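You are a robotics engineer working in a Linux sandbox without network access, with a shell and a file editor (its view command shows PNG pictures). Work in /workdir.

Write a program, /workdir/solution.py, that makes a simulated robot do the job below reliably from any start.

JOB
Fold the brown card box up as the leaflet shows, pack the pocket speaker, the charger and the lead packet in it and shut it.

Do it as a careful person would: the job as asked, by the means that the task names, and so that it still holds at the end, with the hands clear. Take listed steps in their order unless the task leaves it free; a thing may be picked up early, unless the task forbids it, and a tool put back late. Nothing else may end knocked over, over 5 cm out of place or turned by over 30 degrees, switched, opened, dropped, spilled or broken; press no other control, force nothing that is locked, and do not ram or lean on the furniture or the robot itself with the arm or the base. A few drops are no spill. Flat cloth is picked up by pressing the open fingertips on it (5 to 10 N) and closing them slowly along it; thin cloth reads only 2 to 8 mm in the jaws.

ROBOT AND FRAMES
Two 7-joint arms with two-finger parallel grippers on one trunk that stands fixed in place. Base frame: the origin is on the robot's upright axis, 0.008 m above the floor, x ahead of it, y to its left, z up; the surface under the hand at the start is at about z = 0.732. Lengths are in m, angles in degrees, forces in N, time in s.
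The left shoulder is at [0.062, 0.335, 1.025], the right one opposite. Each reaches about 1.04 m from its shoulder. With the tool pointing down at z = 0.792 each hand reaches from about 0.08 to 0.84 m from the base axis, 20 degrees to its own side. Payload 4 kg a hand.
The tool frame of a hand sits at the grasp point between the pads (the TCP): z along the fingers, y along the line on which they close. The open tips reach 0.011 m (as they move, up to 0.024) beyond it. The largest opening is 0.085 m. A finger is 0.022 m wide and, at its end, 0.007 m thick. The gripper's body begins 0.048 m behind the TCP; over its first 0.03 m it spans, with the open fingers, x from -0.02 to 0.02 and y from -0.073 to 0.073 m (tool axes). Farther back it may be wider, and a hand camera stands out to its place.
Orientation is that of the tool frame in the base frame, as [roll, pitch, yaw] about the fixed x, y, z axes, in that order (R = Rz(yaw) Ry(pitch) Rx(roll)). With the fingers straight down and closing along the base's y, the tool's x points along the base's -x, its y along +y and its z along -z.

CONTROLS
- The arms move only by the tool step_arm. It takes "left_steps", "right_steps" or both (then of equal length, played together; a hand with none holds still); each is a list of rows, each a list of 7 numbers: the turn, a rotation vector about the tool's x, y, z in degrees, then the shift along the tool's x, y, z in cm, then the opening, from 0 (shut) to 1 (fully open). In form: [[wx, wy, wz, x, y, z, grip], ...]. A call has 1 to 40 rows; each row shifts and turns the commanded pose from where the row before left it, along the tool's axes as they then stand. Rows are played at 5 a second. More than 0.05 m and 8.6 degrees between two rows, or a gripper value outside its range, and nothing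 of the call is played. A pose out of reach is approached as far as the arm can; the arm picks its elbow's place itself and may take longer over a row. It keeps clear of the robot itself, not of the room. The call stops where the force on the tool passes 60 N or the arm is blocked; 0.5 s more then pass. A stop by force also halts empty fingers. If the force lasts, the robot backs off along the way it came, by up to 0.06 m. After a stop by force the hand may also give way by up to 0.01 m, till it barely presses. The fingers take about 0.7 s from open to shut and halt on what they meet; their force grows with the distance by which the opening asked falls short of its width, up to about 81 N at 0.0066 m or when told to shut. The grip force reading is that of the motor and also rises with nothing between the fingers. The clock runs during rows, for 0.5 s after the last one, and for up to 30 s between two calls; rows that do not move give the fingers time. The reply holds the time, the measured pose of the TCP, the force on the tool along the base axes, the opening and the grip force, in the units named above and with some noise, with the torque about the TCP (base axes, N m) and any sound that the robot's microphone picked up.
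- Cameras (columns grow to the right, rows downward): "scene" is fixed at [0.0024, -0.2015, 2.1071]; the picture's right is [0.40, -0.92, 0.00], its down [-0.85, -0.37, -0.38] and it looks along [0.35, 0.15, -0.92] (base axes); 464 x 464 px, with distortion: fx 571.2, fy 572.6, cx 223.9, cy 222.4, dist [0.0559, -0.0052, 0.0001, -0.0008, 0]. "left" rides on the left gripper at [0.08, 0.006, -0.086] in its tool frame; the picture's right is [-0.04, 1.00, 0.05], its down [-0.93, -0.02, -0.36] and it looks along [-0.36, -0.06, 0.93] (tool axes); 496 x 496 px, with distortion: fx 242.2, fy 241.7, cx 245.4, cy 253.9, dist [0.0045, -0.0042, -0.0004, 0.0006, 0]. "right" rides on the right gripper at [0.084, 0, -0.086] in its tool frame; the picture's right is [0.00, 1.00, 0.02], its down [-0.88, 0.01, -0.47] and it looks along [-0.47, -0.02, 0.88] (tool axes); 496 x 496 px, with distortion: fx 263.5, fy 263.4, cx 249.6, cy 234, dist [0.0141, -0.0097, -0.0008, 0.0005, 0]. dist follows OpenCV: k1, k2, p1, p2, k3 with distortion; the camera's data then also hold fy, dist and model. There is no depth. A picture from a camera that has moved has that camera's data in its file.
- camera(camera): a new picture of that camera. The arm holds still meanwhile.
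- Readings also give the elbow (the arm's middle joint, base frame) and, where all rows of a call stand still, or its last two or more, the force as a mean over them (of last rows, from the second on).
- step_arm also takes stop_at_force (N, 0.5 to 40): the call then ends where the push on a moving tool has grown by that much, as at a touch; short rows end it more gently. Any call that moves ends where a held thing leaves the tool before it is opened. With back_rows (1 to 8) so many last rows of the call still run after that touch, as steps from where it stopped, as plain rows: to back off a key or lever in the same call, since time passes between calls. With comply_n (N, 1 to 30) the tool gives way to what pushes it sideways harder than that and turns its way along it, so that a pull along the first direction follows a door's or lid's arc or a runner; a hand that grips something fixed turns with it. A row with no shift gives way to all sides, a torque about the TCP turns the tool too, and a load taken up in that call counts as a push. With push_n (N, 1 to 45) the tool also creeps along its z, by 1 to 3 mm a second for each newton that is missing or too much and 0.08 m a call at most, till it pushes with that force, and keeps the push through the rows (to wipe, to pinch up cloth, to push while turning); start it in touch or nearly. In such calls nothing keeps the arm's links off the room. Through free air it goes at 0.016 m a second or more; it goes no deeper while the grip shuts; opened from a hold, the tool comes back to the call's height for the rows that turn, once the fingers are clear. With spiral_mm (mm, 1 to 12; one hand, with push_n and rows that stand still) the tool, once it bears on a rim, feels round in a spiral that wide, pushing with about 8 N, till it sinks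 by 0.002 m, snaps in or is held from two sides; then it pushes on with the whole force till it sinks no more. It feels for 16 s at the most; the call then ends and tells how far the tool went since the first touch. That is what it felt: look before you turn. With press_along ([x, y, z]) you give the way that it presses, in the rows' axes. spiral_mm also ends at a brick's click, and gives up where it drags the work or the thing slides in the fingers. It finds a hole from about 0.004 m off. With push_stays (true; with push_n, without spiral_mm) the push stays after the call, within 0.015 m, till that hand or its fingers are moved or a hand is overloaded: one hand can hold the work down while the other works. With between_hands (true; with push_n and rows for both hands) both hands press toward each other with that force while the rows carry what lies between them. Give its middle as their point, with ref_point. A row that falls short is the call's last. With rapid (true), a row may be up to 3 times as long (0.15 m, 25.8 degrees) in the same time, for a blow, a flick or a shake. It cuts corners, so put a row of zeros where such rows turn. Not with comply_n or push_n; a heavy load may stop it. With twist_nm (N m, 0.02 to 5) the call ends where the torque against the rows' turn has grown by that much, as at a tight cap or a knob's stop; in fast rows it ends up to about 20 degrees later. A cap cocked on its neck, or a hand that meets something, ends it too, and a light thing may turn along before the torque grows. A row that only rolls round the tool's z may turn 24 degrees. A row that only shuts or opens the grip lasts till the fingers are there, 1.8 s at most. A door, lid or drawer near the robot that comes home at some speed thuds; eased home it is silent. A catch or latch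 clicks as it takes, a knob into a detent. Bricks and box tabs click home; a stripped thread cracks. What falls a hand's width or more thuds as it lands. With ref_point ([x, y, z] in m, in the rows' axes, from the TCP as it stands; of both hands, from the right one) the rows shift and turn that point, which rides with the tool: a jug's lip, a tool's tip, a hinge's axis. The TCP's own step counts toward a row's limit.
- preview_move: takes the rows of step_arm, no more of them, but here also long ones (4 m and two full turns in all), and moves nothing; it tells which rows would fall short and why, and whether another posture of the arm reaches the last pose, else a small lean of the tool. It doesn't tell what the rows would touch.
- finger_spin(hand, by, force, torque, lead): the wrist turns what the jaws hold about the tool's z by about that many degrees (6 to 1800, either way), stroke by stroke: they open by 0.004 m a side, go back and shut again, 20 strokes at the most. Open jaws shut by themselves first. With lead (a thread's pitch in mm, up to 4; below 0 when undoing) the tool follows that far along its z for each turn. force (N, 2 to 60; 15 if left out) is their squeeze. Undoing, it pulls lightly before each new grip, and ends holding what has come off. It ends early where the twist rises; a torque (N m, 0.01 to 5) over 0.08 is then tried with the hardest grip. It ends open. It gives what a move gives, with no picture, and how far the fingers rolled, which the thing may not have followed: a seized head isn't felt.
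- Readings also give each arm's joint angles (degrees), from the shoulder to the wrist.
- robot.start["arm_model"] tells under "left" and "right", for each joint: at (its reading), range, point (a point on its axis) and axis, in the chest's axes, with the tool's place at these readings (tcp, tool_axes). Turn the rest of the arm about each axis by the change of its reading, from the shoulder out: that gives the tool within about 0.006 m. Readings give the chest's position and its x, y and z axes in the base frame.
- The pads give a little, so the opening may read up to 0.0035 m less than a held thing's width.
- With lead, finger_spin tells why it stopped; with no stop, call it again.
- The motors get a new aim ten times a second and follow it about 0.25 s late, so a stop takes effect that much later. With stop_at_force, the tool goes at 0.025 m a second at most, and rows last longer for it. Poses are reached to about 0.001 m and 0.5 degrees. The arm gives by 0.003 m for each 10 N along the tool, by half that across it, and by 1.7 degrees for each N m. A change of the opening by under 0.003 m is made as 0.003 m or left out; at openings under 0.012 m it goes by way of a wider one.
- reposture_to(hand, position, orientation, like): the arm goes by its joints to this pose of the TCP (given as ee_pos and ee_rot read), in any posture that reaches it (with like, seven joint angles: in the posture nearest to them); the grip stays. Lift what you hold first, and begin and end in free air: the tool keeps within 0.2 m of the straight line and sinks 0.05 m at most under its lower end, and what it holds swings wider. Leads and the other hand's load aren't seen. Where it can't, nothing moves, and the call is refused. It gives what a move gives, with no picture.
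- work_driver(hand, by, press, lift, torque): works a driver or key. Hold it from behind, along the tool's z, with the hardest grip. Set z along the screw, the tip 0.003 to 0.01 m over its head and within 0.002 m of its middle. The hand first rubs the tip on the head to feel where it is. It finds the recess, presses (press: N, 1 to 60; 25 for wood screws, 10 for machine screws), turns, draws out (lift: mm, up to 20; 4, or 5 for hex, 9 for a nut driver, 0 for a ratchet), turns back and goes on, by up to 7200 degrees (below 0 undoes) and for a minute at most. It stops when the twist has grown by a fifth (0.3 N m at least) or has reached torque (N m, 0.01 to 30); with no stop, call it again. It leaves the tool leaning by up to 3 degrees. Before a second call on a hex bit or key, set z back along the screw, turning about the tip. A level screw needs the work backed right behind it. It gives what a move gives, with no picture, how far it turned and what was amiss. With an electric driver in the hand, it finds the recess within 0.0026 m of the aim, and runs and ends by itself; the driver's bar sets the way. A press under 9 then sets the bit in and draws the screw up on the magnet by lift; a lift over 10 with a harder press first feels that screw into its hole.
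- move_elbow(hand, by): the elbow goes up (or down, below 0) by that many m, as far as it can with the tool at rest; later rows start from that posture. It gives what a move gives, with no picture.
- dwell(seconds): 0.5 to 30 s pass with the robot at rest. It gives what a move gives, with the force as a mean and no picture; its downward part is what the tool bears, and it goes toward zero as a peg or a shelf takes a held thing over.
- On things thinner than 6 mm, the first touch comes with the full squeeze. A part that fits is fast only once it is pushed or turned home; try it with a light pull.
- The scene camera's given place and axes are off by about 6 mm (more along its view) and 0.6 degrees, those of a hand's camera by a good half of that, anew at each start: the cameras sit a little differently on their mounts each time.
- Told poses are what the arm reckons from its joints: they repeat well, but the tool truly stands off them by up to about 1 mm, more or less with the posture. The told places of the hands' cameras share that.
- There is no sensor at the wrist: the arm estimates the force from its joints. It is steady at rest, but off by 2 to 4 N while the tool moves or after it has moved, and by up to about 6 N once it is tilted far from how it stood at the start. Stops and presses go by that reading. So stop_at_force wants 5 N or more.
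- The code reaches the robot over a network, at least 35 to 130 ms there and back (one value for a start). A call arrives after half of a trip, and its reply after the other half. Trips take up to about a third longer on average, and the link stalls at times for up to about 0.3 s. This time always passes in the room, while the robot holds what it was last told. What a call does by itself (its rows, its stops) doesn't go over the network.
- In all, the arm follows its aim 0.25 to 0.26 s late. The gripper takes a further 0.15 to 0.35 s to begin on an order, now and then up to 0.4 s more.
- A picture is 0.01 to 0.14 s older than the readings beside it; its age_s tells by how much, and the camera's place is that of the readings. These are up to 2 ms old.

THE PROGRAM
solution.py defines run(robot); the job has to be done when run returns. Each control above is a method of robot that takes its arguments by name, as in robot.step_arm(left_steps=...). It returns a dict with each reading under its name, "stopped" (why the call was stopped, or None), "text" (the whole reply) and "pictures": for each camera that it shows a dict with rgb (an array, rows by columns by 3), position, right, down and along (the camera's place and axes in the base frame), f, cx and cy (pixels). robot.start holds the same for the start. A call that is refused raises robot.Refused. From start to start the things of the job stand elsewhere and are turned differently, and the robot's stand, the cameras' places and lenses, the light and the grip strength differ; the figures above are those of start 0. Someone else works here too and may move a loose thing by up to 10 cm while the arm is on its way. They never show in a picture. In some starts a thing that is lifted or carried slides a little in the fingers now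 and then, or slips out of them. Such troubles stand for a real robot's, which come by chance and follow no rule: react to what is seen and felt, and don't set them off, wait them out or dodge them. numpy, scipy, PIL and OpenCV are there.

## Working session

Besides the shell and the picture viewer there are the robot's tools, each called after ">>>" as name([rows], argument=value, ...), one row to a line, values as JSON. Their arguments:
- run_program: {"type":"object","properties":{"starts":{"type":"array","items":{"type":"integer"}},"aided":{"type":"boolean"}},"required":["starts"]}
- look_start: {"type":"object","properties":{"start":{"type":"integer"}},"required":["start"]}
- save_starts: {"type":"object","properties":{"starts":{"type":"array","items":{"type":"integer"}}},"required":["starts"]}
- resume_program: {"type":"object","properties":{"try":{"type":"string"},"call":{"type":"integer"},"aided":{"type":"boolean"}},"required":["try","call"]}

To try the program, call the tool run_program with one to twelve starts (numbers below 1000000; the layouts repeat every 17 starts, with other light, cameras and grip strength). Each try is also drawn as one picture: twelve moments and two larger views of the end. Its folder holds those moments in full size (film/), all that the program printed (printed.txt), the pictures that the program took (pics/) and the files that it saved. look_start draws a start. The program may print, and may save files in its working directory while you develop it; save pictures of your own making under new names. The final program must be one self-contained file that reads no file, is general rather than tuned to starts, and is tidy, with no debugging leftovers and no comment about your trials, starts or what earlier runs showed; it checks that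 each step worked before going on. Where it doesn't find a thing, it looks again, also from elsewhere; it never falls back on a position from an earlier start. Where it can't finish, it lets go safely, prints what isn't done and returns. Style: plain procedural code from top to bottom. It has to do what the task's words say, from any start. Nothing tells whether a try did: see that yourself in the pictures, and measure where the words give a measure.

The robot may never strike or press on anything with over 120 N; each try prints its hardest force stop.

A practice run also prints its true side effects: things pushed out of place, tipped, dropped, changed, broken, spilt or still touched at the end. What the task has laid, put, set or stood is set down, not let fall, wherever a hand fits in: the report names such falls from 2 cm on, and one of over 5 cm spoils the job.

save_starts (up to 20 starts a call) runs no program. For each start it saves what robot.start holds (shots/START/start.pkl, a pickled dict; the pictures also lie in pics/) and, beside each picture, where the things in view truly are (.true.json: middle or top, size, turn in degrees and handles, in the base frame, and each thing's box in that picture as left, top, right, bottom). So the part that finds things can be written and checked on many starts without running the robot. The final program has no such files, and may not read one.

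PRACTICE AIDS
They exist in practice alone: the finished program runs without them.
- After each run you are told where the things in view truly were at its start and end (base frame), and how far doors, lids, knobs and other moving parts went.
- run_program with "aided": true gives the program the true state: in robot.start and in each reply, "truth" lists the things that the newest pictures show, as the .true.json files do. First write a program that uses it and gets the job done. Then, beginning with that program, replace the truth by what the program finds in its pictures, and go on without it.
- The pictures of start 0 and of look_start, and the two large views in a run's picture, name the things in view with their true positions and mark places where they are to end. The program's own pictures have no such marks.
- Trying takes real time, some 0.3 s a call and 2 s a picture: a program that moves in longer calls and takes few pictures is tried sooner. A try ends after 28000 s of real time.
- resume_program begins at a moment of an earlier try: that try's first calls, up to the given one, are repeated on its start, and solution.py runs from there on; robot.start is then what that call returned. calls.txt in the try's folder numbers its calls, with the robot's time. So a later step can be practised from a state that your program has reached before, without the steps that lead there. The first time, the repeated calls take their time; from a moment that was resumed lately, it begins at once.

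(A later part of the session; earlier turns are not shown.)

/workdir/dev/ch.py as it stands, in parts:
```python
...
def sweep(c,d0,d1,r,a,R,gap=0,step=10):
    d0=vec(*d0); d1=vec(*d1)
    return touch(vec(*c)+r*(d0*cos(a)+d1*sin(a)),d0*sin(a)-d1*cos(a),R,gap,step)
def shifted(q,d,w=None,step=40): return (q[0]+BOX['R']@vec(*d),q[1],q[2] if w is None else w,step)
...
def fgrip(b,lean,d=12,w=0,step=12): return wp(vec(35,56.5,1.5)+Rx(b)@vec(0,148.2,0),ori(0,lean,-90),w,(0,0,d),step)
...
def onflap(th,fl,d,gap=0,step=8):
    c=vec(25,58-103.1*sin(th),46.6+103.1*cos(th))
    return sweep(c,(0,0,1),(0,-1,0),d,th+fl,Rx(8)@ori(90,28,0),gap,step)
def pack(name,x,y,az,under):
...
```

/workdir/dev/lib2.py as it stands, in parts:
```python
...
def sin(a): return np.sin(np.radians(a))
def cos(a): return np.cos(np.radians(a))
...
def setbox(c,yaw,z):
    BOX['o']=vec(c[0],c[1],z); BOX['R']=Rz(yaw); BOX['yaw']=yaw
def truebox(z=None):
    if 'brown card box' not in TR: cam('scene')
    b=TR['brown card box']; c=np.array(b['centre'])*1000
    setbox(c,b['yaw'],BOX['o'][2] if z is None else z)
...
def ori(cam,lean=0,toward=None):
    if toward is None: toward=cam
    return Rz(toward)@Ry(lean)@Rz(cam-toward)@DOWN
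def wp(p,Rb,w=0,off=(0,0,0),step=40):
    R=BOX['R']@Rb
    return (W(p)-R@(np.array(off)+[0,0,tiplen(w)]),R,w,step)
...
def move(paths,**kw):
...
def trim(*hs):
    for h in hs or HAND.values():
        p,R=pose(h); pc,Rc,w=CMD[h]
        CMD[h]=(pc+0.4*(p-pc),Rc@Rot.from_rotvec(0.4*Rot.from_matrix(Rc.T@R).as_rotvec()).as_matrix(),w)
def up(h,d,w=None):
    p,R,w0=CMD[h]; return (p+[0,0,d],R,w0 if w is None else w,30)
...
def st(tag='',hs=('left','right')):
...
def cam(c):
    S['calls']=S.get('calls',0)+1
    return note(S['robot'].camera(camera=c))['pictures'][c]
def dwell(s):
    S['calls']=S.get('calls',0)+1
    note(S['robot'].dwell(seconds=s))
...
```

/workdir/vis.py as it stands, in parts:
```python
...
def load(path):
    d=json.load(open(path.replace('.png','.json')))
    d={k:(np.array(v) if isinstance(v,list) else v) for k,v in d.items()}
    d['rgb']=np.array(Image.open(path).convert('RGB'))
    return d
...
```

View /workdir/tmp/leaf.png

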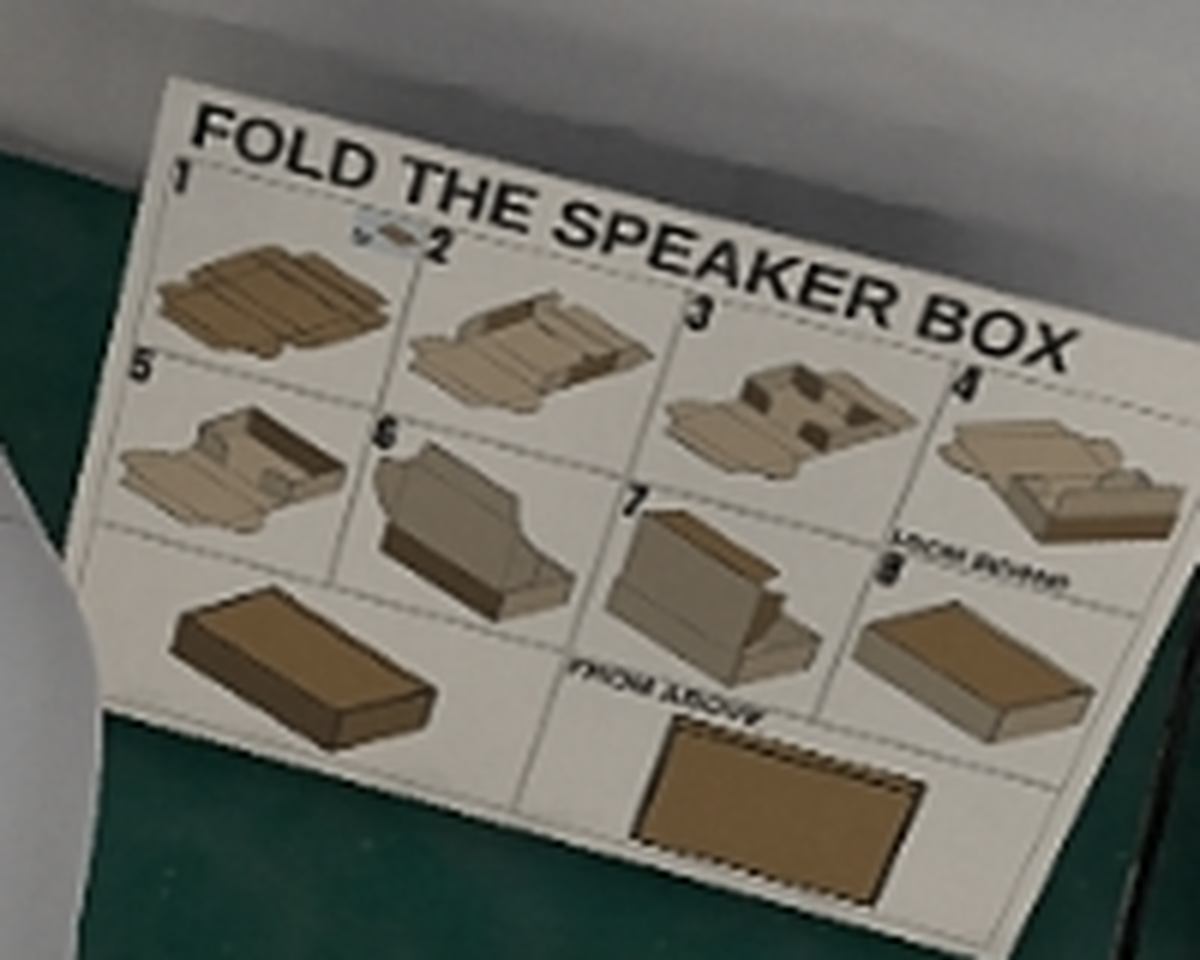

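View /workdir/tmp/a.png

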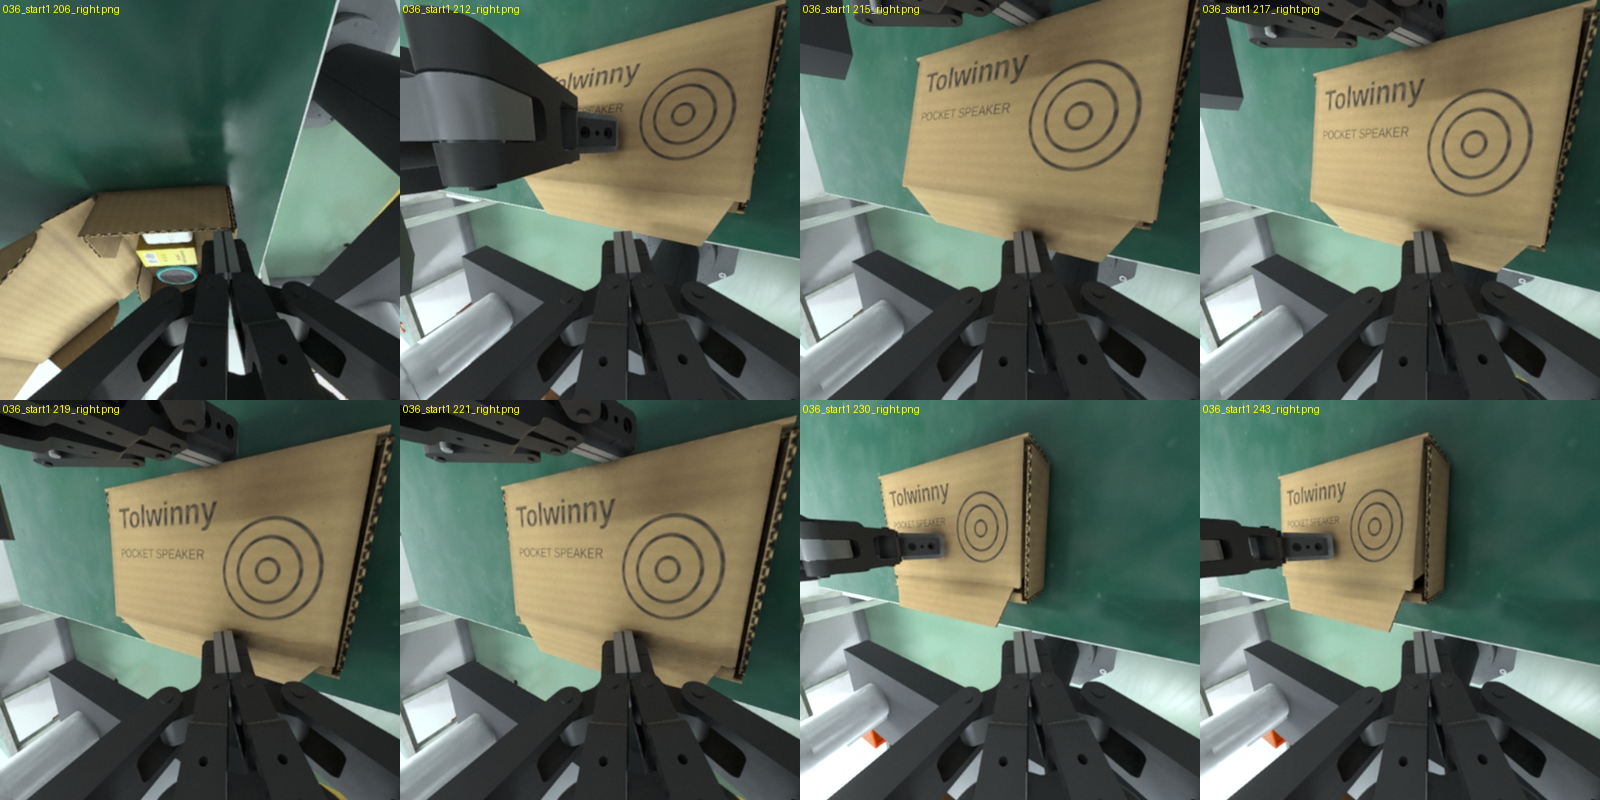

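```bash
cd /workdir; ls runs; for r in 025 026 030 036; do echo == $r; grep -v '^ *$' runs/${r}_start1/printed.txt | cut -c1-250; done; ls runs/030_start1; cat shots/1/pics/000_scene.true.json | head -80
```

```text
002_start16
003_start16
004_start16
005_start16
006_start16
007_start16
008_start16
009_start16
010_start16
011_start1
012_start1
013_start1
014_start1
015_start1
016_start1
017_start1
018_start1
019_start1
020_start1
021_start1
022_start1
023_start1
024_start1
025_start1
026_start1
027_start1
028_start1
029_start1
030_start1
031_start1
032_start1
033_start1
034_start1
035_start1
036_start1
== 025
  5  280.7 press      L[-4.9 192.2 87.2] e[-0.0 0.4 -0.9] F[-1.2 -3.6 0.0] w0.0/63 R[87.3 -46.1 46.5] e[0.6 -0.7 -7.4] F[1.7 -3.6 21.8] w0.0/67 | RS89 LFE90 RBE90 FW89 WT81 IW98 BW44 LID1 RW89 LW88 FL104 box[0.0 0.0 1.3] -89.0 t0
  6  283.6 upright    L[-5.0 70.1 132.1] e[0.0 1.0 -0.6] F[-1.1 0.9 -1.2] w0.0/62 R[87.3 -46.0 46.5] e[0.6 -0.8 -7.4] F[1.8 -3.5 21.8] w0.0/68 | RS89 RBE90 LBE90 FW89 WT81 IW98 BW86 LID6 RW89 LW88 FL104 box[0.0 0.0 2.3] -88.0 t0
  7  285.8 lid        L[3.3 12.2 113.4] e[0.1 0.7 -0.9] F[-1.2 1.0 0.8] w0.0/62 R[87.4 -45.8 46.4] e[0.5 -1.0 -7.3] F[1.5 -3.3 21.3] w0.0/68 | RS89 RBE90 LBE90 FW89 WT81 IW98 BW91 LID37 RW89 LW88 FL104 box[-2.1 -2.9 2.3] -86.0 t0
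  9  287.2 lid        L[4.6 -11.2 94.2] e[0.2 0.7 -0.8] F[-1.7 -0.6 1.1] w0.0/62 R[87.0 -45.6 46.5] e[0.9 -1.2 -7.4] F[0.9 -3.0 21.2] w0.0/68 | RS89 LFE90 RBE90 FW89 WT81 IW98 BW91 LID58 RW89 LW88 FL104 box[-3.2 -4.9 1.3] -85.0 t0
 11  288.4 lid        L[5.1 -21.4 78.9] e[-0.1 1.0 -0.5] F[-0.0 -0.7 0.8] w0.0/62 R[87.0 -45.6 46.5] e[0.9 -1.2 -7.4] F[0.7 -2.8 21.1] w0.0/68 | RS89 LFE90 RBE90 FW89 WT81 IW98 BW91 LID70 RW89 LW88 FL104 box[-3.2 -4.9 1.3] -85.0 t0
 13  290.2 off        L[4.8 -20.3 79.2] e[0.2 -0.1 -0.8] F[0.2 -0.5 1.3] w0.0/62 R[129.3 -50.0 89.7] e[0.7 -0.0 0.3] F[1.2 -0.6 3.0] w0.0/62 | RS89 LS91 LFE90 FW89 WT81 IW98 BW90 LID70 RW89 LW88 FL104 box[-3.2 -5.9 1.3] -85.0 t0
 14  291.2 lid        L[4.8 -27.2 61.7] e[0.2 -0.1 -0.6] F[-0.6 0.4 3.1] w0.0/62 R[129.1 -49.8 89.2] e[0.9 -0.3 0.8] F[1.3 -0.7 2.8] w0.0/62 | RS89 LS91 LFE90 FW89 WT81 IW98 BW91 LID83 RW89 LW88 FL103 box[-3.3 -7.9 1.3] -85.0 t0
 16  292.2 lid        L[5.4 -29.4 52.8] e[-0.3 -0.1 -1.0] F[-0.3 -0.8 2.1] w0.0/68 R[129.1 -49.8 89.2] e[0.9 -0.3 0.8] F[1.2 -0.7 2.9] w0.0/62 | RS89 LS91 LFE90 FW89 WT81 IW98 BW91 LID89 RW89 LW88 FL103 box[-3.3 -9.9 1.3] -85.0 t0
 19  295.8 home       L[5.1 -29.4 48.6] e[0.0 -0.1 -0.8] F[-0.7 -1.1 5.0] w0.0/63 R[129.1 -49.8 89.2] e[0.9 -0.3 0.8] F[1.2 -0.7 2.9] w0.0/62 | RS89 LS91 LFE90 FW89 WT81 IW98 BW90 LID92 RW89 LW88 FL103 box[-3.3 -9.9 1.3] -85.0 t0
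   >> ['heard: thud, thud']
 22  300.6 free       L[5.6 -29.6 132.1] e[-0.6 0.0 -0.3] F[-2.3 -1.1 0.9] w0.0/62 R[129.1 -49.8 89.2] e[0.9 -0.3 0.8] F[1.3 -0.7 2.8] w0.0/62 |  box[393.0 309.5 -738.7] -93.0 t0
== 026
  3  298.2 press      L[7.6 -19.9 46.3] e[-0.0 -0.2 -0.3] F[-2.4 -0.8 5.1] w0.0/62 | RS90 LS91 LBE90 FW89 WT81 IW98 BW90 LID94 RW89 LW88 FL103 box[0.0 0.0 1.3] -85.0 t0
  5  300.6 press      L[7.6 -19.8 46.1] e[-0.0 -0.3 -2.6] F[-3.1 -1.5 9.0] w0.0/67 | RS90 LS91 LBE90 FW89 WT81 IW98 BW90 LID94 RW89 LW88 FL104 box[0.0 0.0 1.3] -85.0 t0
  7  302.9 press      L[7.7 -19.8 45.8] e[-0.1 -0.3 -4.8] F[-3.9 -2.4 13.1] w0.0/68 | RS90 LS91 LBE90 FW89 WT81 IW98 BW90 LID94 RW89 LW88 FL104 box[0.0 0.0 1.3] -85.0 t0
  9  305.2 press      L[7.7 -19.7 45.5] e[-0.1 -0.3 -7.0] F[-3.8 -2.6 15.7] w0.0/68 | RS90 LS91 LBE90 FW89 WT81 IW98 BW91 LID94 RW89 LW88 FL105 box[0.0 0.0 1.3] -85.0 t0
 11  307.6 press      L[7.7 -19.6 45.3] e[-0.1 -0.4 -9.3] F[-4.5 -3.2 19.9] w0.0/68 | RS90 LS91 LBE90 FW89 WT81 IW98 BW90 LID94 RW89 LW88 FL106 box[0.0 0.0 1.3] -85.0 t0
 13  309.9 press      L[7.9 -19.5 45.3] e[-0.2 -0.5 -11.7] F[-5.8 -4.2 26.6] w0.0/68 | RS90 LS91 LBE90 FW89 WT81 IW98 BW90 LID94 RW89 LW88 FL106 box[0.0 0.0 1.3] -85.0 t0
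 16  311.8 lift       L[8.0 -19.4 45.3] e[-0.4 -0.6 -6.8] F[-4.1 -2.6 16.4] w0.0/68 | RS90 LS91 LBE90 FW89 WT81 IW98 BW90 LID94 RW89 LW88 FL106 box[0.0 0.0 1.3] -85.0 t0
 18  313.6 lift       L[8.0 -19.4 45.7] e[-0.4 -0.7 -2.2] F[-2.2 -0.8 6.3] w0.0/68 | RS90 LS91 LBE90 FW89 WT81 IW98 BW90 LID94 RW89 LW88 FL106 box[0.0 0.0 1.3] -85.0 t0
 20  315.4 lift       L[7.0 -20.4 48.5] e[0.5 0.3 0.0] F[-1.0 -1.7 1.2] w0.0/62 | RS90 LS91 LBE90 FW89 WT81 IW98 BW90 LID93 RW89 LW88 FL103 box[0.0 0.0 1.3] -85.0 t0
 22  317.2 lift       L[6.9 -19.9 54.0] e[0.7 -0.2 -0.5] F[-1.8 -2.4 -0.5] w0.0/63 | RS90 LS91 LBE90 FW89 WT81 IW98 BW89 LID90 RW89 LW88 FL103 box[-0.1 -1.0 1.3] -85.0 t0
 24  319.1 lift       L[6.8 -19.9 58.4] e[0.8 -0.3 0.1] F[-1.0 -0.9 -0.5] w0.0/62 | RS90 LS91 LBE90 FW89 WT81 IW98 BW88 LID87 RW89 LW88 FL103 box[-0.1 -1.0 1.3] -85.0 t0
 26  321.0 lift       L[6.7 -19.9 63.6] e[0.9 -0.2 -0.1] F[-0.1 -1.6 -0.6] w0.0/62 | RS90 LS91 LBE90 FW89 WT81 IW98 BW86 LID85 RW89 LW88 FL103 box[-0.2 -2.0 1.3] -85.0 t0
 28  322.8 lift       L[6.6 -19.9 67.8] e[1.0 -0.2 0.7] F[-1.7 -1.5 -2.3] w0.0/62 | RS90 LS91 LBE90 FW89 WT81 IW98 BW86 LID83 RW89 LW88 FL103 box[-0.3 -3.0 1.3] -85.0 t0
== 030
  1  306.9 guide      L[4.1 7.8 74.4] e[0.2 0.1 0.3] F[-0.2 0.2 3.5] w0.0/63 R[25.7 -54.2 56.5] e[0.2 0.3 -0.3] F[0.1 -4.1 5.5] w0.0/62 | RS89 RFE90 LBE90 FW89 WT81 IW98 BW91 LID67 RW89 LW103 FL102 box[-0.9 1.1 1.3] -86.0 t0
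  2  307.6 guide      L[4.3 7.7 74.6] e[0.0 0.2 0.1] F[-1.2 -0.2 2.5] w0.0/62 R[26.0 -50.0 57.1] e[-0.0 0.1 -0.9] F[-0.6 -3.9 6.1] w0.0/62 | RS89 RFE90 LBE90 FW89 WT81 IW98 BW90 LID67 RW89 LW103 FL106 box[-0.9 2.0 1.3] -85.0 t0
  3  308.6 in         L[5.0 3.4 70.0] e[0.1 -2.5 -2.0] F[-2.4 3.5 4.9] w0.0/63 R[25.9 -50.2 56.7] e[0.1 0.2 -0.5] F[-0.1 -3.7 6.1] w0.0/62 | RS89 RFE90 LBE90 FW89 WT81 IW98 BW91 LID72 RW89 LW103 FL110 box[-1.9 2.1 1.3] -85.0 t0
  5  311.2 off        L[5.8 0.4 67.5] e[-0.8 0.4 0.5] F[-0.6 -2.3 2.4] w0.0/62 R[116.1 -64.0 85.9] e[-0.1 0.1 0.3] F[0.5 0.4 1.4] w0.0/62 | RFE90 RBE90 LBE90 FW89 WT81 IW98 BW90 LID75 RW89 LW103 FL99 box[-1.1 -1.9 1.3] -85.0 t0
  6  312.0 lid        L[4.7 -3.5 60.1] e[0.4 0.8 0.7] F[0.5 0.6 2.3] w0.0/62 R[116.0 -64.0 85.9] e[-0.1 0.1 0.3] F[0.4 0.3 1.6] w0.0/62 | RFE90 RBE90 LBE90 FW89 WT81 IW98 BW91 LID82 RW89 LW103 FL96 box[-2.2 -2.9 1.3] -85.0 t0
  7  312.7 lid        L[5.6 -4.9 56.4] e[-0.5 0.7 0.0] F[-0.3 -1.6 3.6] w0.0/62 R[116.0 -64.1 85.9] e[-0.1 0.2 0.3] F[0.4 0.1 1.6] w0.0/62 | RFE90 RBE90 LBE90 FW89 WT81 IW98 BW90 LID85 RW89 LW103 FL94 box[-1.2 -3.9 1.3] -85.0 t0
  8  313.5 lid        L[5.4 -5.3 51.4] e[-0.3 -0.2 0.4] F[-0.3 -3.5 4.7] w0.0/68 R[116.1 -64.0 85.9] e[-0.1 0.1 0.3] F[0.5 0.2 1.6] w0.0/62 | RFE90 RBE90 LBE90 FW89 WT81 IW98 BW90 LID90 RW89 LW103 FL90 box[-1.3 -4.9 1.3] -85.0 t0
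  9  314.3 lid        L[5.1 -6.7 48.8] e[-0.0 0.4 -0.0] F[-1.0 -1.7 4.8] w0.0/63 R[115.9 -64.0 85.9] e[-0.0 0.1 0.3] F[0.5 0.2 1.6] w0.0/62 | RFE90 RBE90 LBE90 FW89 WT81 IW98 BW91 LID93 RW89 LW103 FL87 box[-1.3 -5.9 1.3] -85.0 t0
 10  316.8 home       L[5.2 -6.9 48.8] e[-0.1 0.6 -0.0] F[-1.4 -2.2 4.4] w0.0/62 R[115.9 -64.0 85.9] e[-0.0 0.1 0.3] F[0.5 0.2 1.6] w0.0/62 | RFE90 RBE90 LBE90 FW89 WT81 IW98 BW91 LID93 RW89 LW103 FL87 box[-1.3 -5.9 1.3] -85.0 t0
 13  318.7 lift       L[5.3 -6.8 53.2] e[-0.2 0.5 0.6] F[-2.3 -0.1 1.1] w0.0/68 | RFE90 RBE90 LBE90 FW89 WT81 IW98 BW87 LID92 RW89 LW103 FL88 box[-1.3 -5.9 1.3] -85.0 t0
 15  320.5 lift       L[5.3 -6.8 58.6] e[-0.2 0.5 0.2] F[-1.1 -1.4 0.3] w0.0/62 | RFE90 RBE90 LBE89 FW89 WT81 IW98 BW87 LID87 RW89 LW103 FL91 box[-1.4 -6.9 1.3] -85.0 t0
 17  322.3 lift       L[5.2 -6.8 62.8] e[-0.1 0.5 1.0] F[-2.1 -1.0 -1.9] w0.0/62 | RFE90 RBE90 LBE89 FW89 WT81 IW98 BW86 LID84 RW89 LW103 FL92 box[-1.4 -6.9 1.3] -85.0 t0
 19  324.1 lift       L[5.0 -6.7 68.1] e[0.1 0.4 0.7] F[-1.0 -2.1 -0.5] w0.0/63 | RFE90 RBE90 LBE89 FW89 WT81 IW98 BW86 LID80 RW89 LW103 FL93 box[-1.4 -6.9 1.3] -85.0 t0
== 036
  4  328.9 press      L[-0.3 197.0 85.0] e[0.2 0.4 -0.9] F[-0.9 -1.1 -0.4] w0.0/56 R[88.2 -47.0 46.3] e[-0.3 0.1 -7.2] F[2.4 -3.9 18.6] w0.0/68 | RS89 RBE90 LBE90 FW89 WT81 IW98 BW42 LID1 RW89 LW92 FL40 box[0.0 0.0 1.3] -87.0 t0
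  5  332.6 upright    L[-0.3 69.8 127.8] e[0.3 -0.3 -0.3] F[-2.2 -1.0 0.6] w0.0/56 R[88.2 -46.9 46.3] e[-0.4 -0.0 -7.2] F[2.5 -3.9 19.3] w0.0/68 | RS89 RBE90 LBE90 FW89 WT81 IW98 BW87 LID6 RW89 LW92 FL40 box[-1.0 0.1 1.3] -87.0 t0
  6  335.8 lid        L[3.2 -5.7 79.1] e[1.1 -0.4 0.4] F[-1.2 1.7 4.3] w0.0/56 R[88.2 -46.9 46.3] e[-0.4 -0.0 -7.2] F[2.2 -3.7 19.0] w0.0/68 | RS89 LS91 LBE90 FW90 WT81 IW98 BW91 LID68 RW89 LW92 FL40 box[-1.0 0.1 1.3] -87.0 t0
  8  340.3 over       L[3.2 -5.6 79.3] e[1.1 -0.5 0.2] F[-1.3 1.2 4.7] w0.0/56 R[20.5 -72.7 96.9] e[-1.3 -0.2 -1.0] F[0.8 -1.8 3.4] w0.0/62 | LS91 RFE90 RBE90 LBE90 FW89 WT81 IW98 BW91 LID68 RW89 FL40 box[-1.0 0.1 1.3] -87.0 t0
  9  342.5 taken      L[4.1 -5.8 78.8] e[1.1 -0.4 0.7] F[-1.4 -0.4 2.9] w0.0/56 R[20.7 -70.8 73.1] e[-1.0 0.3 0.3] F[-0.4 -2.8 3.5] w0.0/62 | RS89 LS91 RFE90 LBE90 FW89 WT81 IW98 BW90 LID72 RW89 FL42 box[0.0 0.0 1.3] -87.0 t0
 10  345.5 stop       L[14.1 69.4 33.6] e[0.9 -1.3 0.4] F[-0.1 1.5 -0.7] w0.0/68 R[20.7 -71.1 72.9] e[-0.9 0.6 0.5] F[-0.0 -2.8 3.7] w0.0/62 | RS89 RFE90 RBE90 LBE90 FW89 WT81 IW98 BW90 LID71 RW89 FL43 box[0.0 0.0 1.3] -87.0 t0
 12  346.5 flap       L[14.0 69.2 33.6] e[1.0 -1.1 0.4] F[-1.5 1.2 -0.8] w0.0/68 R[21.7 -59.1 69.0] e[-0.9 0.5 0.4] F[-0.4 -4.8 3.1] w0.0/62 | RS89 RBE90 LBE90 FW89 WT81 IW98 BW90 LID77 RW89 LW92 FL43 box[-0.1 -1.0 1.3] -87.0 t0
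 14  348.3 flap       L[14.2 68.3 33.4] e[0.8 -0.3 0.6] F[0.0 -1.3 2.7] w0.0/68 R[23.8 -47.5 58.9] e[-0.5 -0.5 0.2] F[0.7 0.6 4.2] w0.0/62 | RS89 RBE90 LBE90 FW89 WT81 IW98 BW91 LID84 RW89 LW92 FL36 box[-0.1 -1.0 1.3] -87.0 t0
 16  349.3 flap       L[14.2 68.5 33.4] e[0.8 -0.5 0.6] F[0.2 -1.3 2.5] w0.0/56 R[23.4 -48.3 54.2] e[0.1 -2.1 -5.3] F[1.5 2.9 12.5] w0.0/62 | RS89 RFE90 RBE90 LBE90 FW89 WT81 IW98 BW90 LID87 RW89 FL16 box[-0.1 -1.0 1.3] -87.0 t0
 18  353.1 top        L[3.6 -10.2 69.4] e[0.8 -0.2 1.2] F[1.6 -2.2 1.1] w0.0/56 R[23.4 -48.7 54.0] e[0.1 -1.8 -5.1] F[1.5 2.5 12.6] w0.0/62 | RS89 LS91 RFE90 FW89 WT81 IW98 BW90 LID87 RW89 LW92 FL14 box[-0.1 -1.0 1.3] -87.0 t0
 19  355.6 off        L[3.7 -10.0 69.9] e[0.8 -0.5 0.7] F[1.2 -3.0 2.4] w0.0/55 R[103.3 -71.2 87.6] e[0.3 0.5 1.2] F[-1.0 -0.6 2.9] w0.0/62 | LS91 RFE90 LBE89 FW89 WT81 IW98 BW86 LID80 RW89 LW92 FL32 box[-0.1 -1.0 1.3] -87.0 t0
 20  356.6 lid        L[-0.5 -11.3 62.2] e[0.6 -0.0 1.2] F[2.1 -2.2 3.2] w0.0/55 R[103.2 -71.1 87.7] e[0.4 0.4 1.1] F[-1.1 -0.8 2.9] w0.0/62 | LS91 RFE90 LBE89 FW89 WT81 IW98 BW87 LID85 RW89 LW92 FL32 box[-0.1 -1.0 1.3] -87.0 t0
 21  357.5 lid        L[-0.4 -11.8 56.4] e[0.5 -0.3 0.1] F[2.6 -1.2 5.5] w0.0/56 R[103.3 -71.1 87.7] e[0.3 0.4 1.1] F[-1.0 -0.6 2.9] w0.0/63 | LS91 RFE90 LBE89 FW89 WT81 IW98 BW87 LID88 RW89 LW92 FL29 box[-0.1 -1.0 1.3] -87.0 t0
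 22  358.5 lid        L[-0.6 -12.1 52.9] e[0.7 -0.4 -3.4] F[-1.5 -3.8 11.9] w0.0/55 R[103.2 -71.2 87.7] e[0.4 0.5 1.1] F[-1.1 -0.6 2.8] w0.0/62 | LS91 RFE90 LBE89 FW89 WT81 IW98 BW87 LID90 RW89 LW92 FL13 box[-0.1 -1.0 1.3] -87.0 t0
 23  359.5 lid        L[-0.5 -12.1 51.6] e[0.6 -0.1 -7.6] F[-2.8 -6.5 18.5] w0.0/55 R[103.2 -71.3 87.8] e[0.4 0.6 1.0] F[-1.0 -0.7 2.9] w0.0/62 | LS91 RFE90 LBE89 FW89 WT81 IW98 BW87 LID91 RW89 LW92 FL-1 box[-0.1 -1.0 1.3] -87.0 t0
 24  364.0 home       L[-0.5 -12.1 50.1] e[0.6 -0.1 -6.1] F[-2.2 -6.2 16.7] w0.0/56 R[103.2 -71.3 87.8] e[0.4 0.6 1.0] F[-1.0 -0.6 2.9] w0.0/63 | LS91 RFE90 LBE89 FW89 WT81 IW98 BW87 LID92 RW88 LW92 FL-17 box[-0.1 -1.0 1.3] -87.0 t0
 27  366.4 lift       L[-0.5 -12.1 51.0] e[0.6 -0.1 -2.1] F[-0.7 -4.3 9.6] w0.0/56 | LS91 RFE90 RBE89 LBE89 FW89 WT81 IW98 BW87 LID92 RW88 FL-14 box[-0.1 -1.0 1.3] -87.0 t0
 29  368.7 lift       L[-0.8 -12.1 52.8] e[0.8 -0.2 1.1] F[-1.2 -1.5 2.7] w0.0/56 | LS91 RFE90 RBE89 LBE89 FW89 WT81 IW98 BW87 LID91 RW88 FL-2 box[-0.1 -1.0 1.3] -87.0 t0
 31  371.2 lift       L[-0.8 -12.3 58.3] e[0.8 0.0 0.6] F[-1.7 -2.4 0.6] w0.0/56 | LS91 RFE90 RBE89 LBE89 FW89 WT81 IW98 BW87 LID87 RW88 FL-2 box[-0.1 -1.0 1.3] -87.0 t0
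 33  373.5 lift       L[-1.0 -12.1 62.8] e[1.0 -0.2 1.1] F[-0.0 -0.8 0.0] w0.0/56 | LS91 RFE90 RBE89 LBE89 FW89 WT81 IW98 BW87 LID84 RW88 FL-2 box[-0.1 -1.0 1.3] -87.0 t0
 34  379.0 later      | LS91 RFE90 RBE89 LBE89 FW89 WT81 IW98 BW87 LID84 RW88 FL-2 box[-0.1 -1.0 1.3] -87.0 t0
 35  384.6 later      | LS91 RFE90 RBE89 LBE89 FW89 WT81 IW98 BW87 LID84 RW88 FL-2 box[-0.1 -1.0 1.3] -87.0 t0
 36  390.1 later      | LS91 RFE90 RBE89 LBE89 FW89 WT81 IW98 BW87 LID84 RW88 FL-2 box[-0.1 -1.0 1.3] -87.0 t0
calls.txt
film
film.png
pics
printed.txt
solution.py
{"time_s": 0.0, "things": [{"name": "brown card box", "centre": [0.501, -0.023, 0.75], "size": [0.173, 0.113, 0.003], "yaw": -72.0, "tilt": 0, "foot_top_z": [0.749, 0.752], "box": [134, 248, 217, 295]}, {"name": "pocket speaker", "centre": [0.687, 0.281, 0.759], "size": [0.051, 0.051, 0.02], "yaw": -144.0, "tilt": 0, "foot_top_z": [0.749, 0.769], "box": [180, 194, 192, 207]}, {"name": "brown card box inside", "top": [0.503, -0.022, 0.752], "size": [0.146, 0.076], "yaw": -72.0}, {"name": "charger", "centre": [0.509, -0.279, 0.759], "size": [0.034, 0.045, 0.021], "yaw": -149.0, "tilt": 0, "foot_top_z": [0.749, 0.77], "box": [219, 317, 244, 340]}, {"name": "lead packet", "centre": [0.613, 0.22, 0.759], "size": [0.036, 0.064, 0.019], "yaw": 75.0, "tilt": 0, "foot_top_z": [0.749, 0.768], "box": [164, 208, 187, 222]}, {"name": "brown card box right front ear", "centre": [0.457, -0.152, 0.75], "handles": [[0.434, -0.155, 0.75]], "moves": "turns", "axis": [-0.31, 0.95, 0.0], "pivot": [0.484, -0.144, 0.75], "now": -0.0, "shut_open": [90.0, 0.0], "box": [165, 295, 197, 315]}, {"name": "brown card box right side", "centre": [0.535, -0.127, 0.75], "moves": "turns", "axis": [-0.95, -0.31, 0.0], "pivot": [0.528, -0.105, 0.75], "now": 0.0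, "shut_open": [90.0, 0.0], "box": [184, 273, 230, 303]}, {"name": "brown card box right back ear", "centre": [0.609, -0.102, 0.75], "handles": [[0.626, -0.093, 0.75]], "moves": "turns", "axis": [0.31, -0.95, 0.0], "pivot": [0.585, -0.111, 0.75], "now": 0.0, "shut_open": [90.0, 0.0], "box": [217, 265, 240, 281]}, {"name": "brown card box front wall", "centre": [0.426, -0.047, 0.75], "moves": "turns", "axis": [-0.31, 0.95, 0.0], "pivot": [0.447, -0.04, 0.75], "now": -0.0, "shut_open": [90.0, 0.0], "box": [119, 266, 183, 306]}, {"name": "brown card box wall top", "centre": [0.401, -0.055, 0.75], "moves": "turns", "axis": [-0.31, 0.95, 0.0], "pivot": [0.404, -0.054, 0.75], "now": -0.0, "shut_open": [90.0, 0.0], "box": [118, 274, 167, 307]}, {"name": "brown card box inner wall", "centre": [0.377, -0.063, 0.75], "handles": [[0.363, -0.068, 0.75]], "moves": "turns", "axis": [-0.31, 0.95, 0.0], "pivot": [0.398, -0.056, 0.75], "now": -0.0, "shut_open": [90.0, 0.0], "box": [103, 276, 164, 317]}, {"name": "brown card box back wall", "centre": [0.576, 0.001, 0.75], "moves": "turns", "axis": [0.31, -0.95, 0.0], "pivot": [0.555, -0.006, 0.75], "now": -0.0, "shut_open": [90.0, 0.0], "box": [169, 240, 229, 274]}, {"name": "brown card box right lid wing", "centre": [0.679, -0.068, 0.75], "handles": [[0.693, -0.077, 0.75]], "moves": "turns", "axis": [-0.95, -0.31, 0.0], "pivot": [0.672, -0.054, 0.75], "now": 0.0, "shut_open": [90.0, 0.0], "box": [230, 248, 260, 265]}, {"name": "leaflet", "centre": [0.766, -0.371, 0.882], "size": [0.42, 0.193, 0.265], "yaw": -87.0, "tilt": 0, "foot_top_z": [0.749, 1.014], "box": [261, 162, 467, 408]}, {"name": "brown card box lid", "centre": [0.647, 0.024, 0.75], "moves": "turns", "axis": [0.31, -0.95, 0.0], "pivot": [0.598, 0.008, 0.75], "now": -0.0, "shut_open":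 [90.0, 0.0], "box": [183, 227, 253, 265]}, {"name": "brown card box left back ear", "centre": [0.542, 0.105, 0.75], "handles": [[0.563, 0.102, 0.75]], "moves": "turns", "axis": [0.31, -0.95, 0.0], "pivot": [0.518, 0.098, 0.75], "now": 0.0, "shut_open": [90.0, 0.0], "box": [158, 235, 181, 248]}]}
```

```bash
cd /workdir; for r in 011 012 020 021 024 027 031 032 035 036; do echo == $r; sed -n '/^def main/,$p' runs/${r}_start1/solution.py; done; grep -v '^ *$' runs/032_start1/printed.txt | cut -c1-250;  grep -v '^ *$' runs/035_start1/printed.txt | cut -c1-250; python3 - <<'E'
import json,glob
for i in range(17):
    for f in sorted(glob.glob(f'shots/{i}/pics/*.true.json')):
        b=[t for t in json.load(open(f))['things'] if t['name']=='brown card box']
        if b: print(i,b[0]['centre'],b[0]['size'],b[0]['yaw'],b[0]['tilt']); break
E
```

```text
== 011
def main():
    truebox(749)
    unwind(); st(); print(S['left_joint angles'],S['right_joint angles'])
    move({'left':[wp((0,0,40),ori(90),80)],'right':[wp((280,-50,300),ori(90),80)]}); trim()
    move({'left':[wp((0,0,-10),ori(90),80,step=3)]},stop_at_force=5); st('touch')
    z=tipat('left')[2]
    cam('left')
    move({'left':[wp((0,0,z-2),ori(90),80,step=3)]}); st('press')
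    move({'left':[wp((-30,0,z-2),ori(90),80,step=8)]}); st('drag')
    move({'left':[wp((-30,0,z-2),ori(90-a),80,step=8) for a in range(0,31,3)]}); st('turn')
    move({'left':[up('left',20)]}); truebox()
    move({'left':[wp((0,79,20),ori(90),80)]})
    move({'left':[wp((0,79,z-2),ori(90),80,step=3)]}); st('press')
    move({'left':[wp((0,79,z-2),ori(90+a),80,step=8) for a in range(0,31,3)]}); st('turn')
    move({'left':[up('left',20)]}); truebox()
    move({'left':[wp((-109,0,20),ori(170),80)]})
    move({'left':[wp((-109,0,z-2),ori(170),80,step=3)]}); st('press')
    move({'left':[wp((-109,0,z-2),ori(170-a),80,step=8) for a in range(0,22,3)]}); st('turn')
== 012
def main():
    setbox((501,-22.8),-72.2,748.7)
    unwind()
    carry(vec(480,20),-90)
    cam('scene'); truebox(); print(BOX)
    for s in (1,-1):
        side(s)
        move({HAND[-s]:[up(HAND[-s],70)]}); trim(); truebox()
    for s in (1,-1):
        move({HAND[-s]:hold(-s,-s*45,0),HAND[s]:[wp((s*110,0,80),ori(out(s)))]})
        for e in (-1,1): ear(s,e)
        move({HAND[-s]:[up(HAND[-s],80)]}); trim(); truebox()
    move({'left':[wp((-20,0,170),ori(180))],'right':[wp((250,-50,250),ori(0))]})
    cam('left'); cam('scene'); st()
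== 020
def main():
    setbox((477,11),-87.5,748.7); cam('left'); truebox()
    grab_side(); front_up(); roll_over()
== 021
def main():
    setbox((477,11),-87,748.7); h='right'
    def inner(x,y,z,yaw,lean,w=85,step=8): return wp((x,y,z),ori(90+yaw,lean,yaw),w,(0,-w/2,0),step)
    for P in (((22,-10,30,-10,9),),((28,-12,20,-35,6),),((28,-17,14,-60,4),(28,-25,12,-90,2))):
        move({h:[inner(*p) for p in P]}); st('swing',[h])
    cam(h)
    for y,z,w in ((-27,12,36),(-33,12,24),(-40,12,17),(-45,12,12),(-48,12,8),(-50,12,5)):
        move({h:[inner(28,y,z,-90,0,w,3)]}); dwell(0.5); st('pinch',[h])
    cam(h)
    move({h:[inner(28,-33,12,-90,0,40,5),inner(28,-33,110,-90,0,40,30)]}); st('away'); cam(h)
    move({'left':[up('left',0,36),up('left',120,36)]}); st('away'); cam('left')
== 024
def main():
    setbox((477,12),-87,748.7); truebox()
    move({'left':[wp((-200,12,200),ori(90,15,180),40)],'right':[shifted(fw(0,34),(0,0,60)),fw(0,34),fw(0)]}); dwell(0.5); st('hold')
    back_up(); wing(1); flap(); let_lid(); wing(-1)
    move({'right':[wp((22,70,121),ori(180),70,step=4),wp((22,75,200),ori(180),70)]}); dwell(2); cam('left'); cam('scene'); st('free')
== 027
def main():
    setbox((477,12),-87,748.7); CMD['left']=lidgrip(0,90)[:3]
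    top_grip(); let_lid(); wing(-1); flap2()
== 031
def main():
    setbox((477,12),-87,748.7); CMD['right']=wp((35,56.5,127),ori(0))[:3]
    flap4()
== 032
def main():
    setbox((477,12),-87,748.7); CMD['right']=wp((35,56.5,127),ori(0))[:3]
    q=lambda z,w,y=-60: wp((-40,y,z),ori(180,10,180),w)
    move({'left':[wp((-120,-50,130),ori(160,30,180),36),q(90,36),q(18,36),q(18,0),q(18,0,-55)]}); st('hold')
    flap4()
    move({'left':[q(18,36,-55),q(100,36,-55)]}); cam('left'); st('free')
== 035
def main():
    setbox((477,12),-87,748.7); cam('scene'); truebox()
    move({'right':[wp((200,30,200),ori(0),85)],'left':[wp((-200,-30,200),ori(180),85)]})
    pack('pocket speaker',-43,8,150,4); pack('lead packet',8,10,180,8); pack('charger',50,3,180,4)
== 036
def main():
    setbox((477,12),-87,748.7); cam('scene'); truebox()
    shut3()
  1  263.0 hold       L[-39.9 -55.3 17.9] e[-0.2 0.3 -0.1] F[2.8 -2.1 2.2] w9.3/78 R[34.8 57.3 127.5] e[0.1 -0.7 -0.6] F[-2.4 0.8 1.5] w2.9/72 | RS89 LS91 RFE90 RBE90 LBE90 FW90 WT81 IW100 BW86 LID4 RW89 LW92 box[-1.1 -1.9 2.3] -87.0 t0
  3  266.4 flap grip  L[-40.0 -54.9 18.1] e[0.0 -0.0 -0.3] F[-0.6 -2.8 1.5] w9.3/78 R[35.1 57.3 159.9] e[-0.2 -0.7 -0.3] F[-2.3 2.0 2.0] w2.9/72 | RS89 LS91 RFE90 RBE90 LBE90 FW90 WT81 IW100 BW84 LID6 RW89 LW92 FL-1 box[-1.1 -1.9 3.3] -87.0 t1
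  4  270.8 flap       L[-40.3 -54.3 18.0] e[0.4 -0.7 -0.2] F[-1.2 1.0 -0.3] w9.3/78 R[34.4 165.1 106.4] e[0.5 0.5 -0.8] F[-4.0 -1.7 0.7] w2.9/72 | RS89 LS91 RFE90 RBE90 LBE90 FW90 WT81 IW100 BW38 LID3 RW89 LW92 FL73 box[-1.1 -0.9 2.3] -87.0 t0
  6  274.3 held       L[-39.9 -54.4 17.8] e[-0.0 -0.5 -0.0] F[-3.2 -0.7 0.6] w9.3/78 R[34.8 165.2 106.2] e[0.2 0.5 -0.6] F[2.9 -2.0 1.5] w2.9/72 | RS89 LS91 RFE90 LFE90 LBE90 FW90 WT81 IW100 BW38 LID3 RW89 LW92 FL73 box[-1.1 -0.9 2.3] -87.0 t0
  8  276.8 free       L[-40.1 -55.1 17.8] e[0.1 0.1 -0.0] F[-0.2 -3.1 -0.1] w9.3/77 R[35.0 157.3 174.4] e[-0.1 -0.3 -0.2] F[-0.1 -0.2 -0.5] w30.1/0 | RS89 LS91 RFE90 LFE90 RBE90 LBE90 FW90 WT81 IW100 BW42 LID1 RW89 FL40 box[-1.1 -1.9 2.3] -87.0 t0
 10  278.4 free       L[-39.7 -55.0 100.3] e[-0.3 -0.0 -0.4] F[-0.9 -1.2 -0.1] w35.8/0 R[34.6 157.1 173.8] e[0.2 -0.2 0.3] F[0.4 -0.7 -0.4] w30.1/0 | RS89 LS91 RFE90 RBE90 LBE90 FW89 WT81 IW98 BW42 LID1 RW89 LW92 FL40 box[-1.2 -3.9 1.3] -87.0 t0
pocket speaker [51. 51. 20.]
  7  286.6 grip       L[-256.2 228.6 7.6] e[-0.2 -0.9 -0.1] F[-0.7 -1.8 0.1] w49.9/19 | RS89 LS91 RBE90 LBE90 WT81 IW98 BW42 LID1 RW89 LW92 FL40 box[0.0 0.0 1.3] -87.0 t0
  8  291.0 set        L[-42.2 7.5 10.2] e[-0.8 0.6 0.8] F[-1.4 -1.1 0.1] w49.9/19 | RS89 LS91 RBE90 LBE90 FW89 WT81 IW98 BW42 LID1 RW89 LW92 box[0.0 0.0 1.3] -87.0 t0
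 10  293.5 left       L[-169.8 -0.5 149.5] e[-0.1 0.5 0.5] F[-0.8 -1.0 -0.2] w55.0/0 | RS89 LS91 RBE90 LBE90 FW89 WT81 IW98 BW42 LID1 RW89 LW92 box[0.0 0.0 1.3] -87.0 t0
lead packet [36. 64. 19.]
 15  299.4 grip       L[-198.9 150.4 7.6] e[-0.4 0.2 0.2] F[-1.7 -1.0 0.9] w59.5/20 | RS89 LS91 RBE90 LBE90 WT81 IW98 BW42 LID1 RW89 LW92 FL40 box[0.0 0.0 1.3] -87.0 t0
 16  303.2 set        L[7.8 10.6 10.7] e[0.2 -0.6 0.6] F[0.2 -2.8 1.4] w59.5/20 | RS89 LS91 RBE90 LBE90 FW89 WT81 IW98 BW42 LID1 RW89 LW92 box[0.0 0.0 1.3] -87.0 t0
 18  306.5 left       L[-169.9 0.4 149.3] e[-0.1 -0.4 0.9] F[0.6 0.1 0.2] w68.5/0 | RS89 LS91 RBE90 LBE90 FW89 WT81 IW98 BW42 LID1 RW89 LW92 box[0.0 0.0 1.3] -87.0 t0
charger [34. 45. 21.]
 23  313.0 grip       R[293.6 21.5 7.3] e[-0.1 -0.9 0.4] F[-2.9 0.3 2.5] w45.4/30 | RS89 LS91 RBE90 LBE90 FW89 WT81 IW98 BW42 LID1 RW89 LW92 box[0.0 0.0 1.3] -87.0 t0
 24  319.5 set        R[51.2 3.0 11.6] e[-1.2 -0.0 -0.4] F[-0.9 -1.7 1.6] w45.4/30 | RS89 LS91 RBE90 LBE90 FW89 WT81 IW98 BW42 LID1 RW89 LW92 box[0.0 0.0 1.3] -87.0 t0
 26  322.6 left       R[170.1 -0.2 150.1] e[-0.1 0.2 -0.1] F[-0.9 -0.9 0.2] w49.3/0 | RS89 LS91 RBE90 LBE90 FW89 WT81 IW98 BW42 LID1 RW89 LW92 box[0.0 0.0 1.3] -87.0 t0
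0 [0.373, 0.158, 0.734] [0.173, 0.113, 0.003] -114.0 0
1 [0.501, -0.023, 0.75] [0.173, 0.113, 0.003] -72.0 0
2 [0.522, -0.073, 0.739] [0.173, 0.113, 0.003] -73.0 0
3 [0.368, 0.115, 0.743] [0.173, 0.113, 0.003] -79.0 0
4 [0.455, -0.12, 0.75] [0.173, 0.113, 0.003] -90.0 0
5 [0.541, -0.096, 0.735] [0.173, 0.113, 0.003] 100.0 0
6 [0.461, 0.165, 0.738] [0.173, 0.113, 0.003] -43.0 0
7 [0.416, 0.137, 0.734] [0.173, 0.113, 0.003] 104.0 0
8 [0.632, 0.033, 0.747] [0.173, 0.113, 0.003] -98.0 0
9 [0.514, 0.035, 0.751] [0.173, 0.113, 0.003] 69.0 0
10 [0.487, 0.029, 0.744] [0.173, 0.113, 0.003] 1.0 0
11 [0.436, 0.179, 0.733] [0.173, 0.113, 0.003] -179.0 0
12 [0.401, 0.016, 0.75] [0.173, 0.113, 0.003] -92.0 0
13 [0.452, 0.083, 0.735] [0.173, 0.113, 0.003] -120.0 0
14 [0.548, -0.146, 0.742] [0.173, 0.113, 0.003] -83.0 0
15 [0.506, -0.006, 0.75] [0.173, 0.113, 0.003] -76.0 0
16 [0.505, 0.029, 0.738] [0.173, 0.113, 0.003] -89.0 0
```

```bash
cd /workdir; cat >> dev/ch.py <<'E'
def flap5(b1=10,l1=38):
    q=lambda z,w,y=-60: wp((-40,y,z),ori(180,15,180),w)
    move({'left':[wp((-120,-50,130),ori(160,30,180),36),q(90,36),q(18,36),q(18,0),q(18,0,-55)]}); st('hold')
    move({'right':[fgrip(90,0,-22,7),fgrip(90,0,10,7),fgrip(90,0,10)]}); dwell(0.5); st('flap grip')
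    move({'right':[fgrip(90+(b1-90)*u,l1*u,10) for u in np.linspace(0,1,12)]}); st('flap'); dwell(5); cam('left'); st('held')
    move({'right':[fgrip(b1+(65-b1)*u,l1+(40-l1)*u,10) for u in np.linspace(0,1,8)]}); st('raise'); dwell(3)
    move({'right':[fgrip(55,35,10),fgrip(55,35,10,30),fgrip(55,35,70,30,25)]}); cam('left'); st('free')
    move({'left':[q(18,36,-55),q(100,36,-55)]}); cam('left'); st('free')
def shut4a(b0):
    Rh=ori(0,22,0); R=ori(90,20,180); h='left'
    edge=lambda b,gap=0,z=0,step=14: wp((0,56.5+148*cos(b)+13+gap,1.5+148*sin(b)-22+z),R,step=step)
    move({'right':[wp((88,-47,130),Rh),wp((88,-47,58),Rh)],h:[wp((-100,60,220),ori(130,10,180)),edge(b0,18,100,40),edge(b0,18,5,30)]}); trim(); cam('right')
    move({'right':[wp((88,-47,39),Rh,step=4)]}); st('press')
    move({h:[edge(b) for b in np.linspace(b0+2,90,6)]}); st('upright')
    move({h:[lidp(a) for a in (10,20,30,40,50,60,65)]}); st('lid')
def lidp(a,gap=0,step=12,s=80):
    R=ori(90,20,180)
    return sweep((0,56.5,46.6),(0,0,1),(0,-1,0),s,min(a,75),R,gap,step) if a<=75 else wp((0,56.5-s*sin(a)+11,49.5+s*cos(a)+gap),R,step=step)
def shut4b(f0):
    Rh=ori(0,22,0); R=ori(90,20,180); h='left'
    move({'right':[wp((98,-55,68),Rh,step=8),wp((110,-85,90),ori(45,25,0)),onflap(64,f0,27,14,30)]}); cam('right'); st('over'); truebox(); trim('right')
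    move({'right':[onflap(64,f0+8,27,0,4),onflap(64,f0+18,27,0,4)]}); st('taken')
    back=lambda y,z,step=30: wp((15,y+11,z),R,step=step)
    move({h:[lidp(65,15),back(70,100),back(70,30),back(58,30,4)]}); st('stop'); cam('right')
    for P in (((64,100,27),),((65,110,27),),((68,112,27),),((73,110,27),)):
        move({'right':[onflap(*p) for p in P]}); st('flap'); cam('right')
    move({h:[back(70,34,6),back(70,100),lidp(70,20,30),lidp(75,0,5)]}); st('top')
    move({'right':[shifted(onflap(73,110,27),(0,-20,3),step=4),shifted(onflap(73,110,27),(80,-20,40))]}); st('off')
    for a in (80,85,90,94):
        move({h:[lidp(a,0,5)]}); st('lid')
    dwell(6); st('home'); cam('right')
    for k in range(4):
        move({'left':[up('left',5)]}); dwell(1); st('lift',['left'])
    for k in range(3): dwell(5); st('later',[])
    cam('right')
E
cat dev/lib2.py dev/ch.py > solution.py; cat >> solution.py <<'E'
def main():
    setbox((477,12),-87,748.7); CMD['right']=wp((35,56.5,127),ori(0))[:3]
    flap5(); truebox()
    move({'right':[wp((200,30,200),ori(0),85)],'left':[wp((-200,-30,200),ori(180),85)]})
    pack('pocket speaker',-43,8,150,4); pack('lead packet',8,10,180,8); pack('charger',50,3,180,4)
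    cam('scene'); truebox(); st('packed'); f0=TR['lid flap']['now']
    shut4a(TR['back wall']['now']); shut4b(f0)
E
```

```text
(no output)
```

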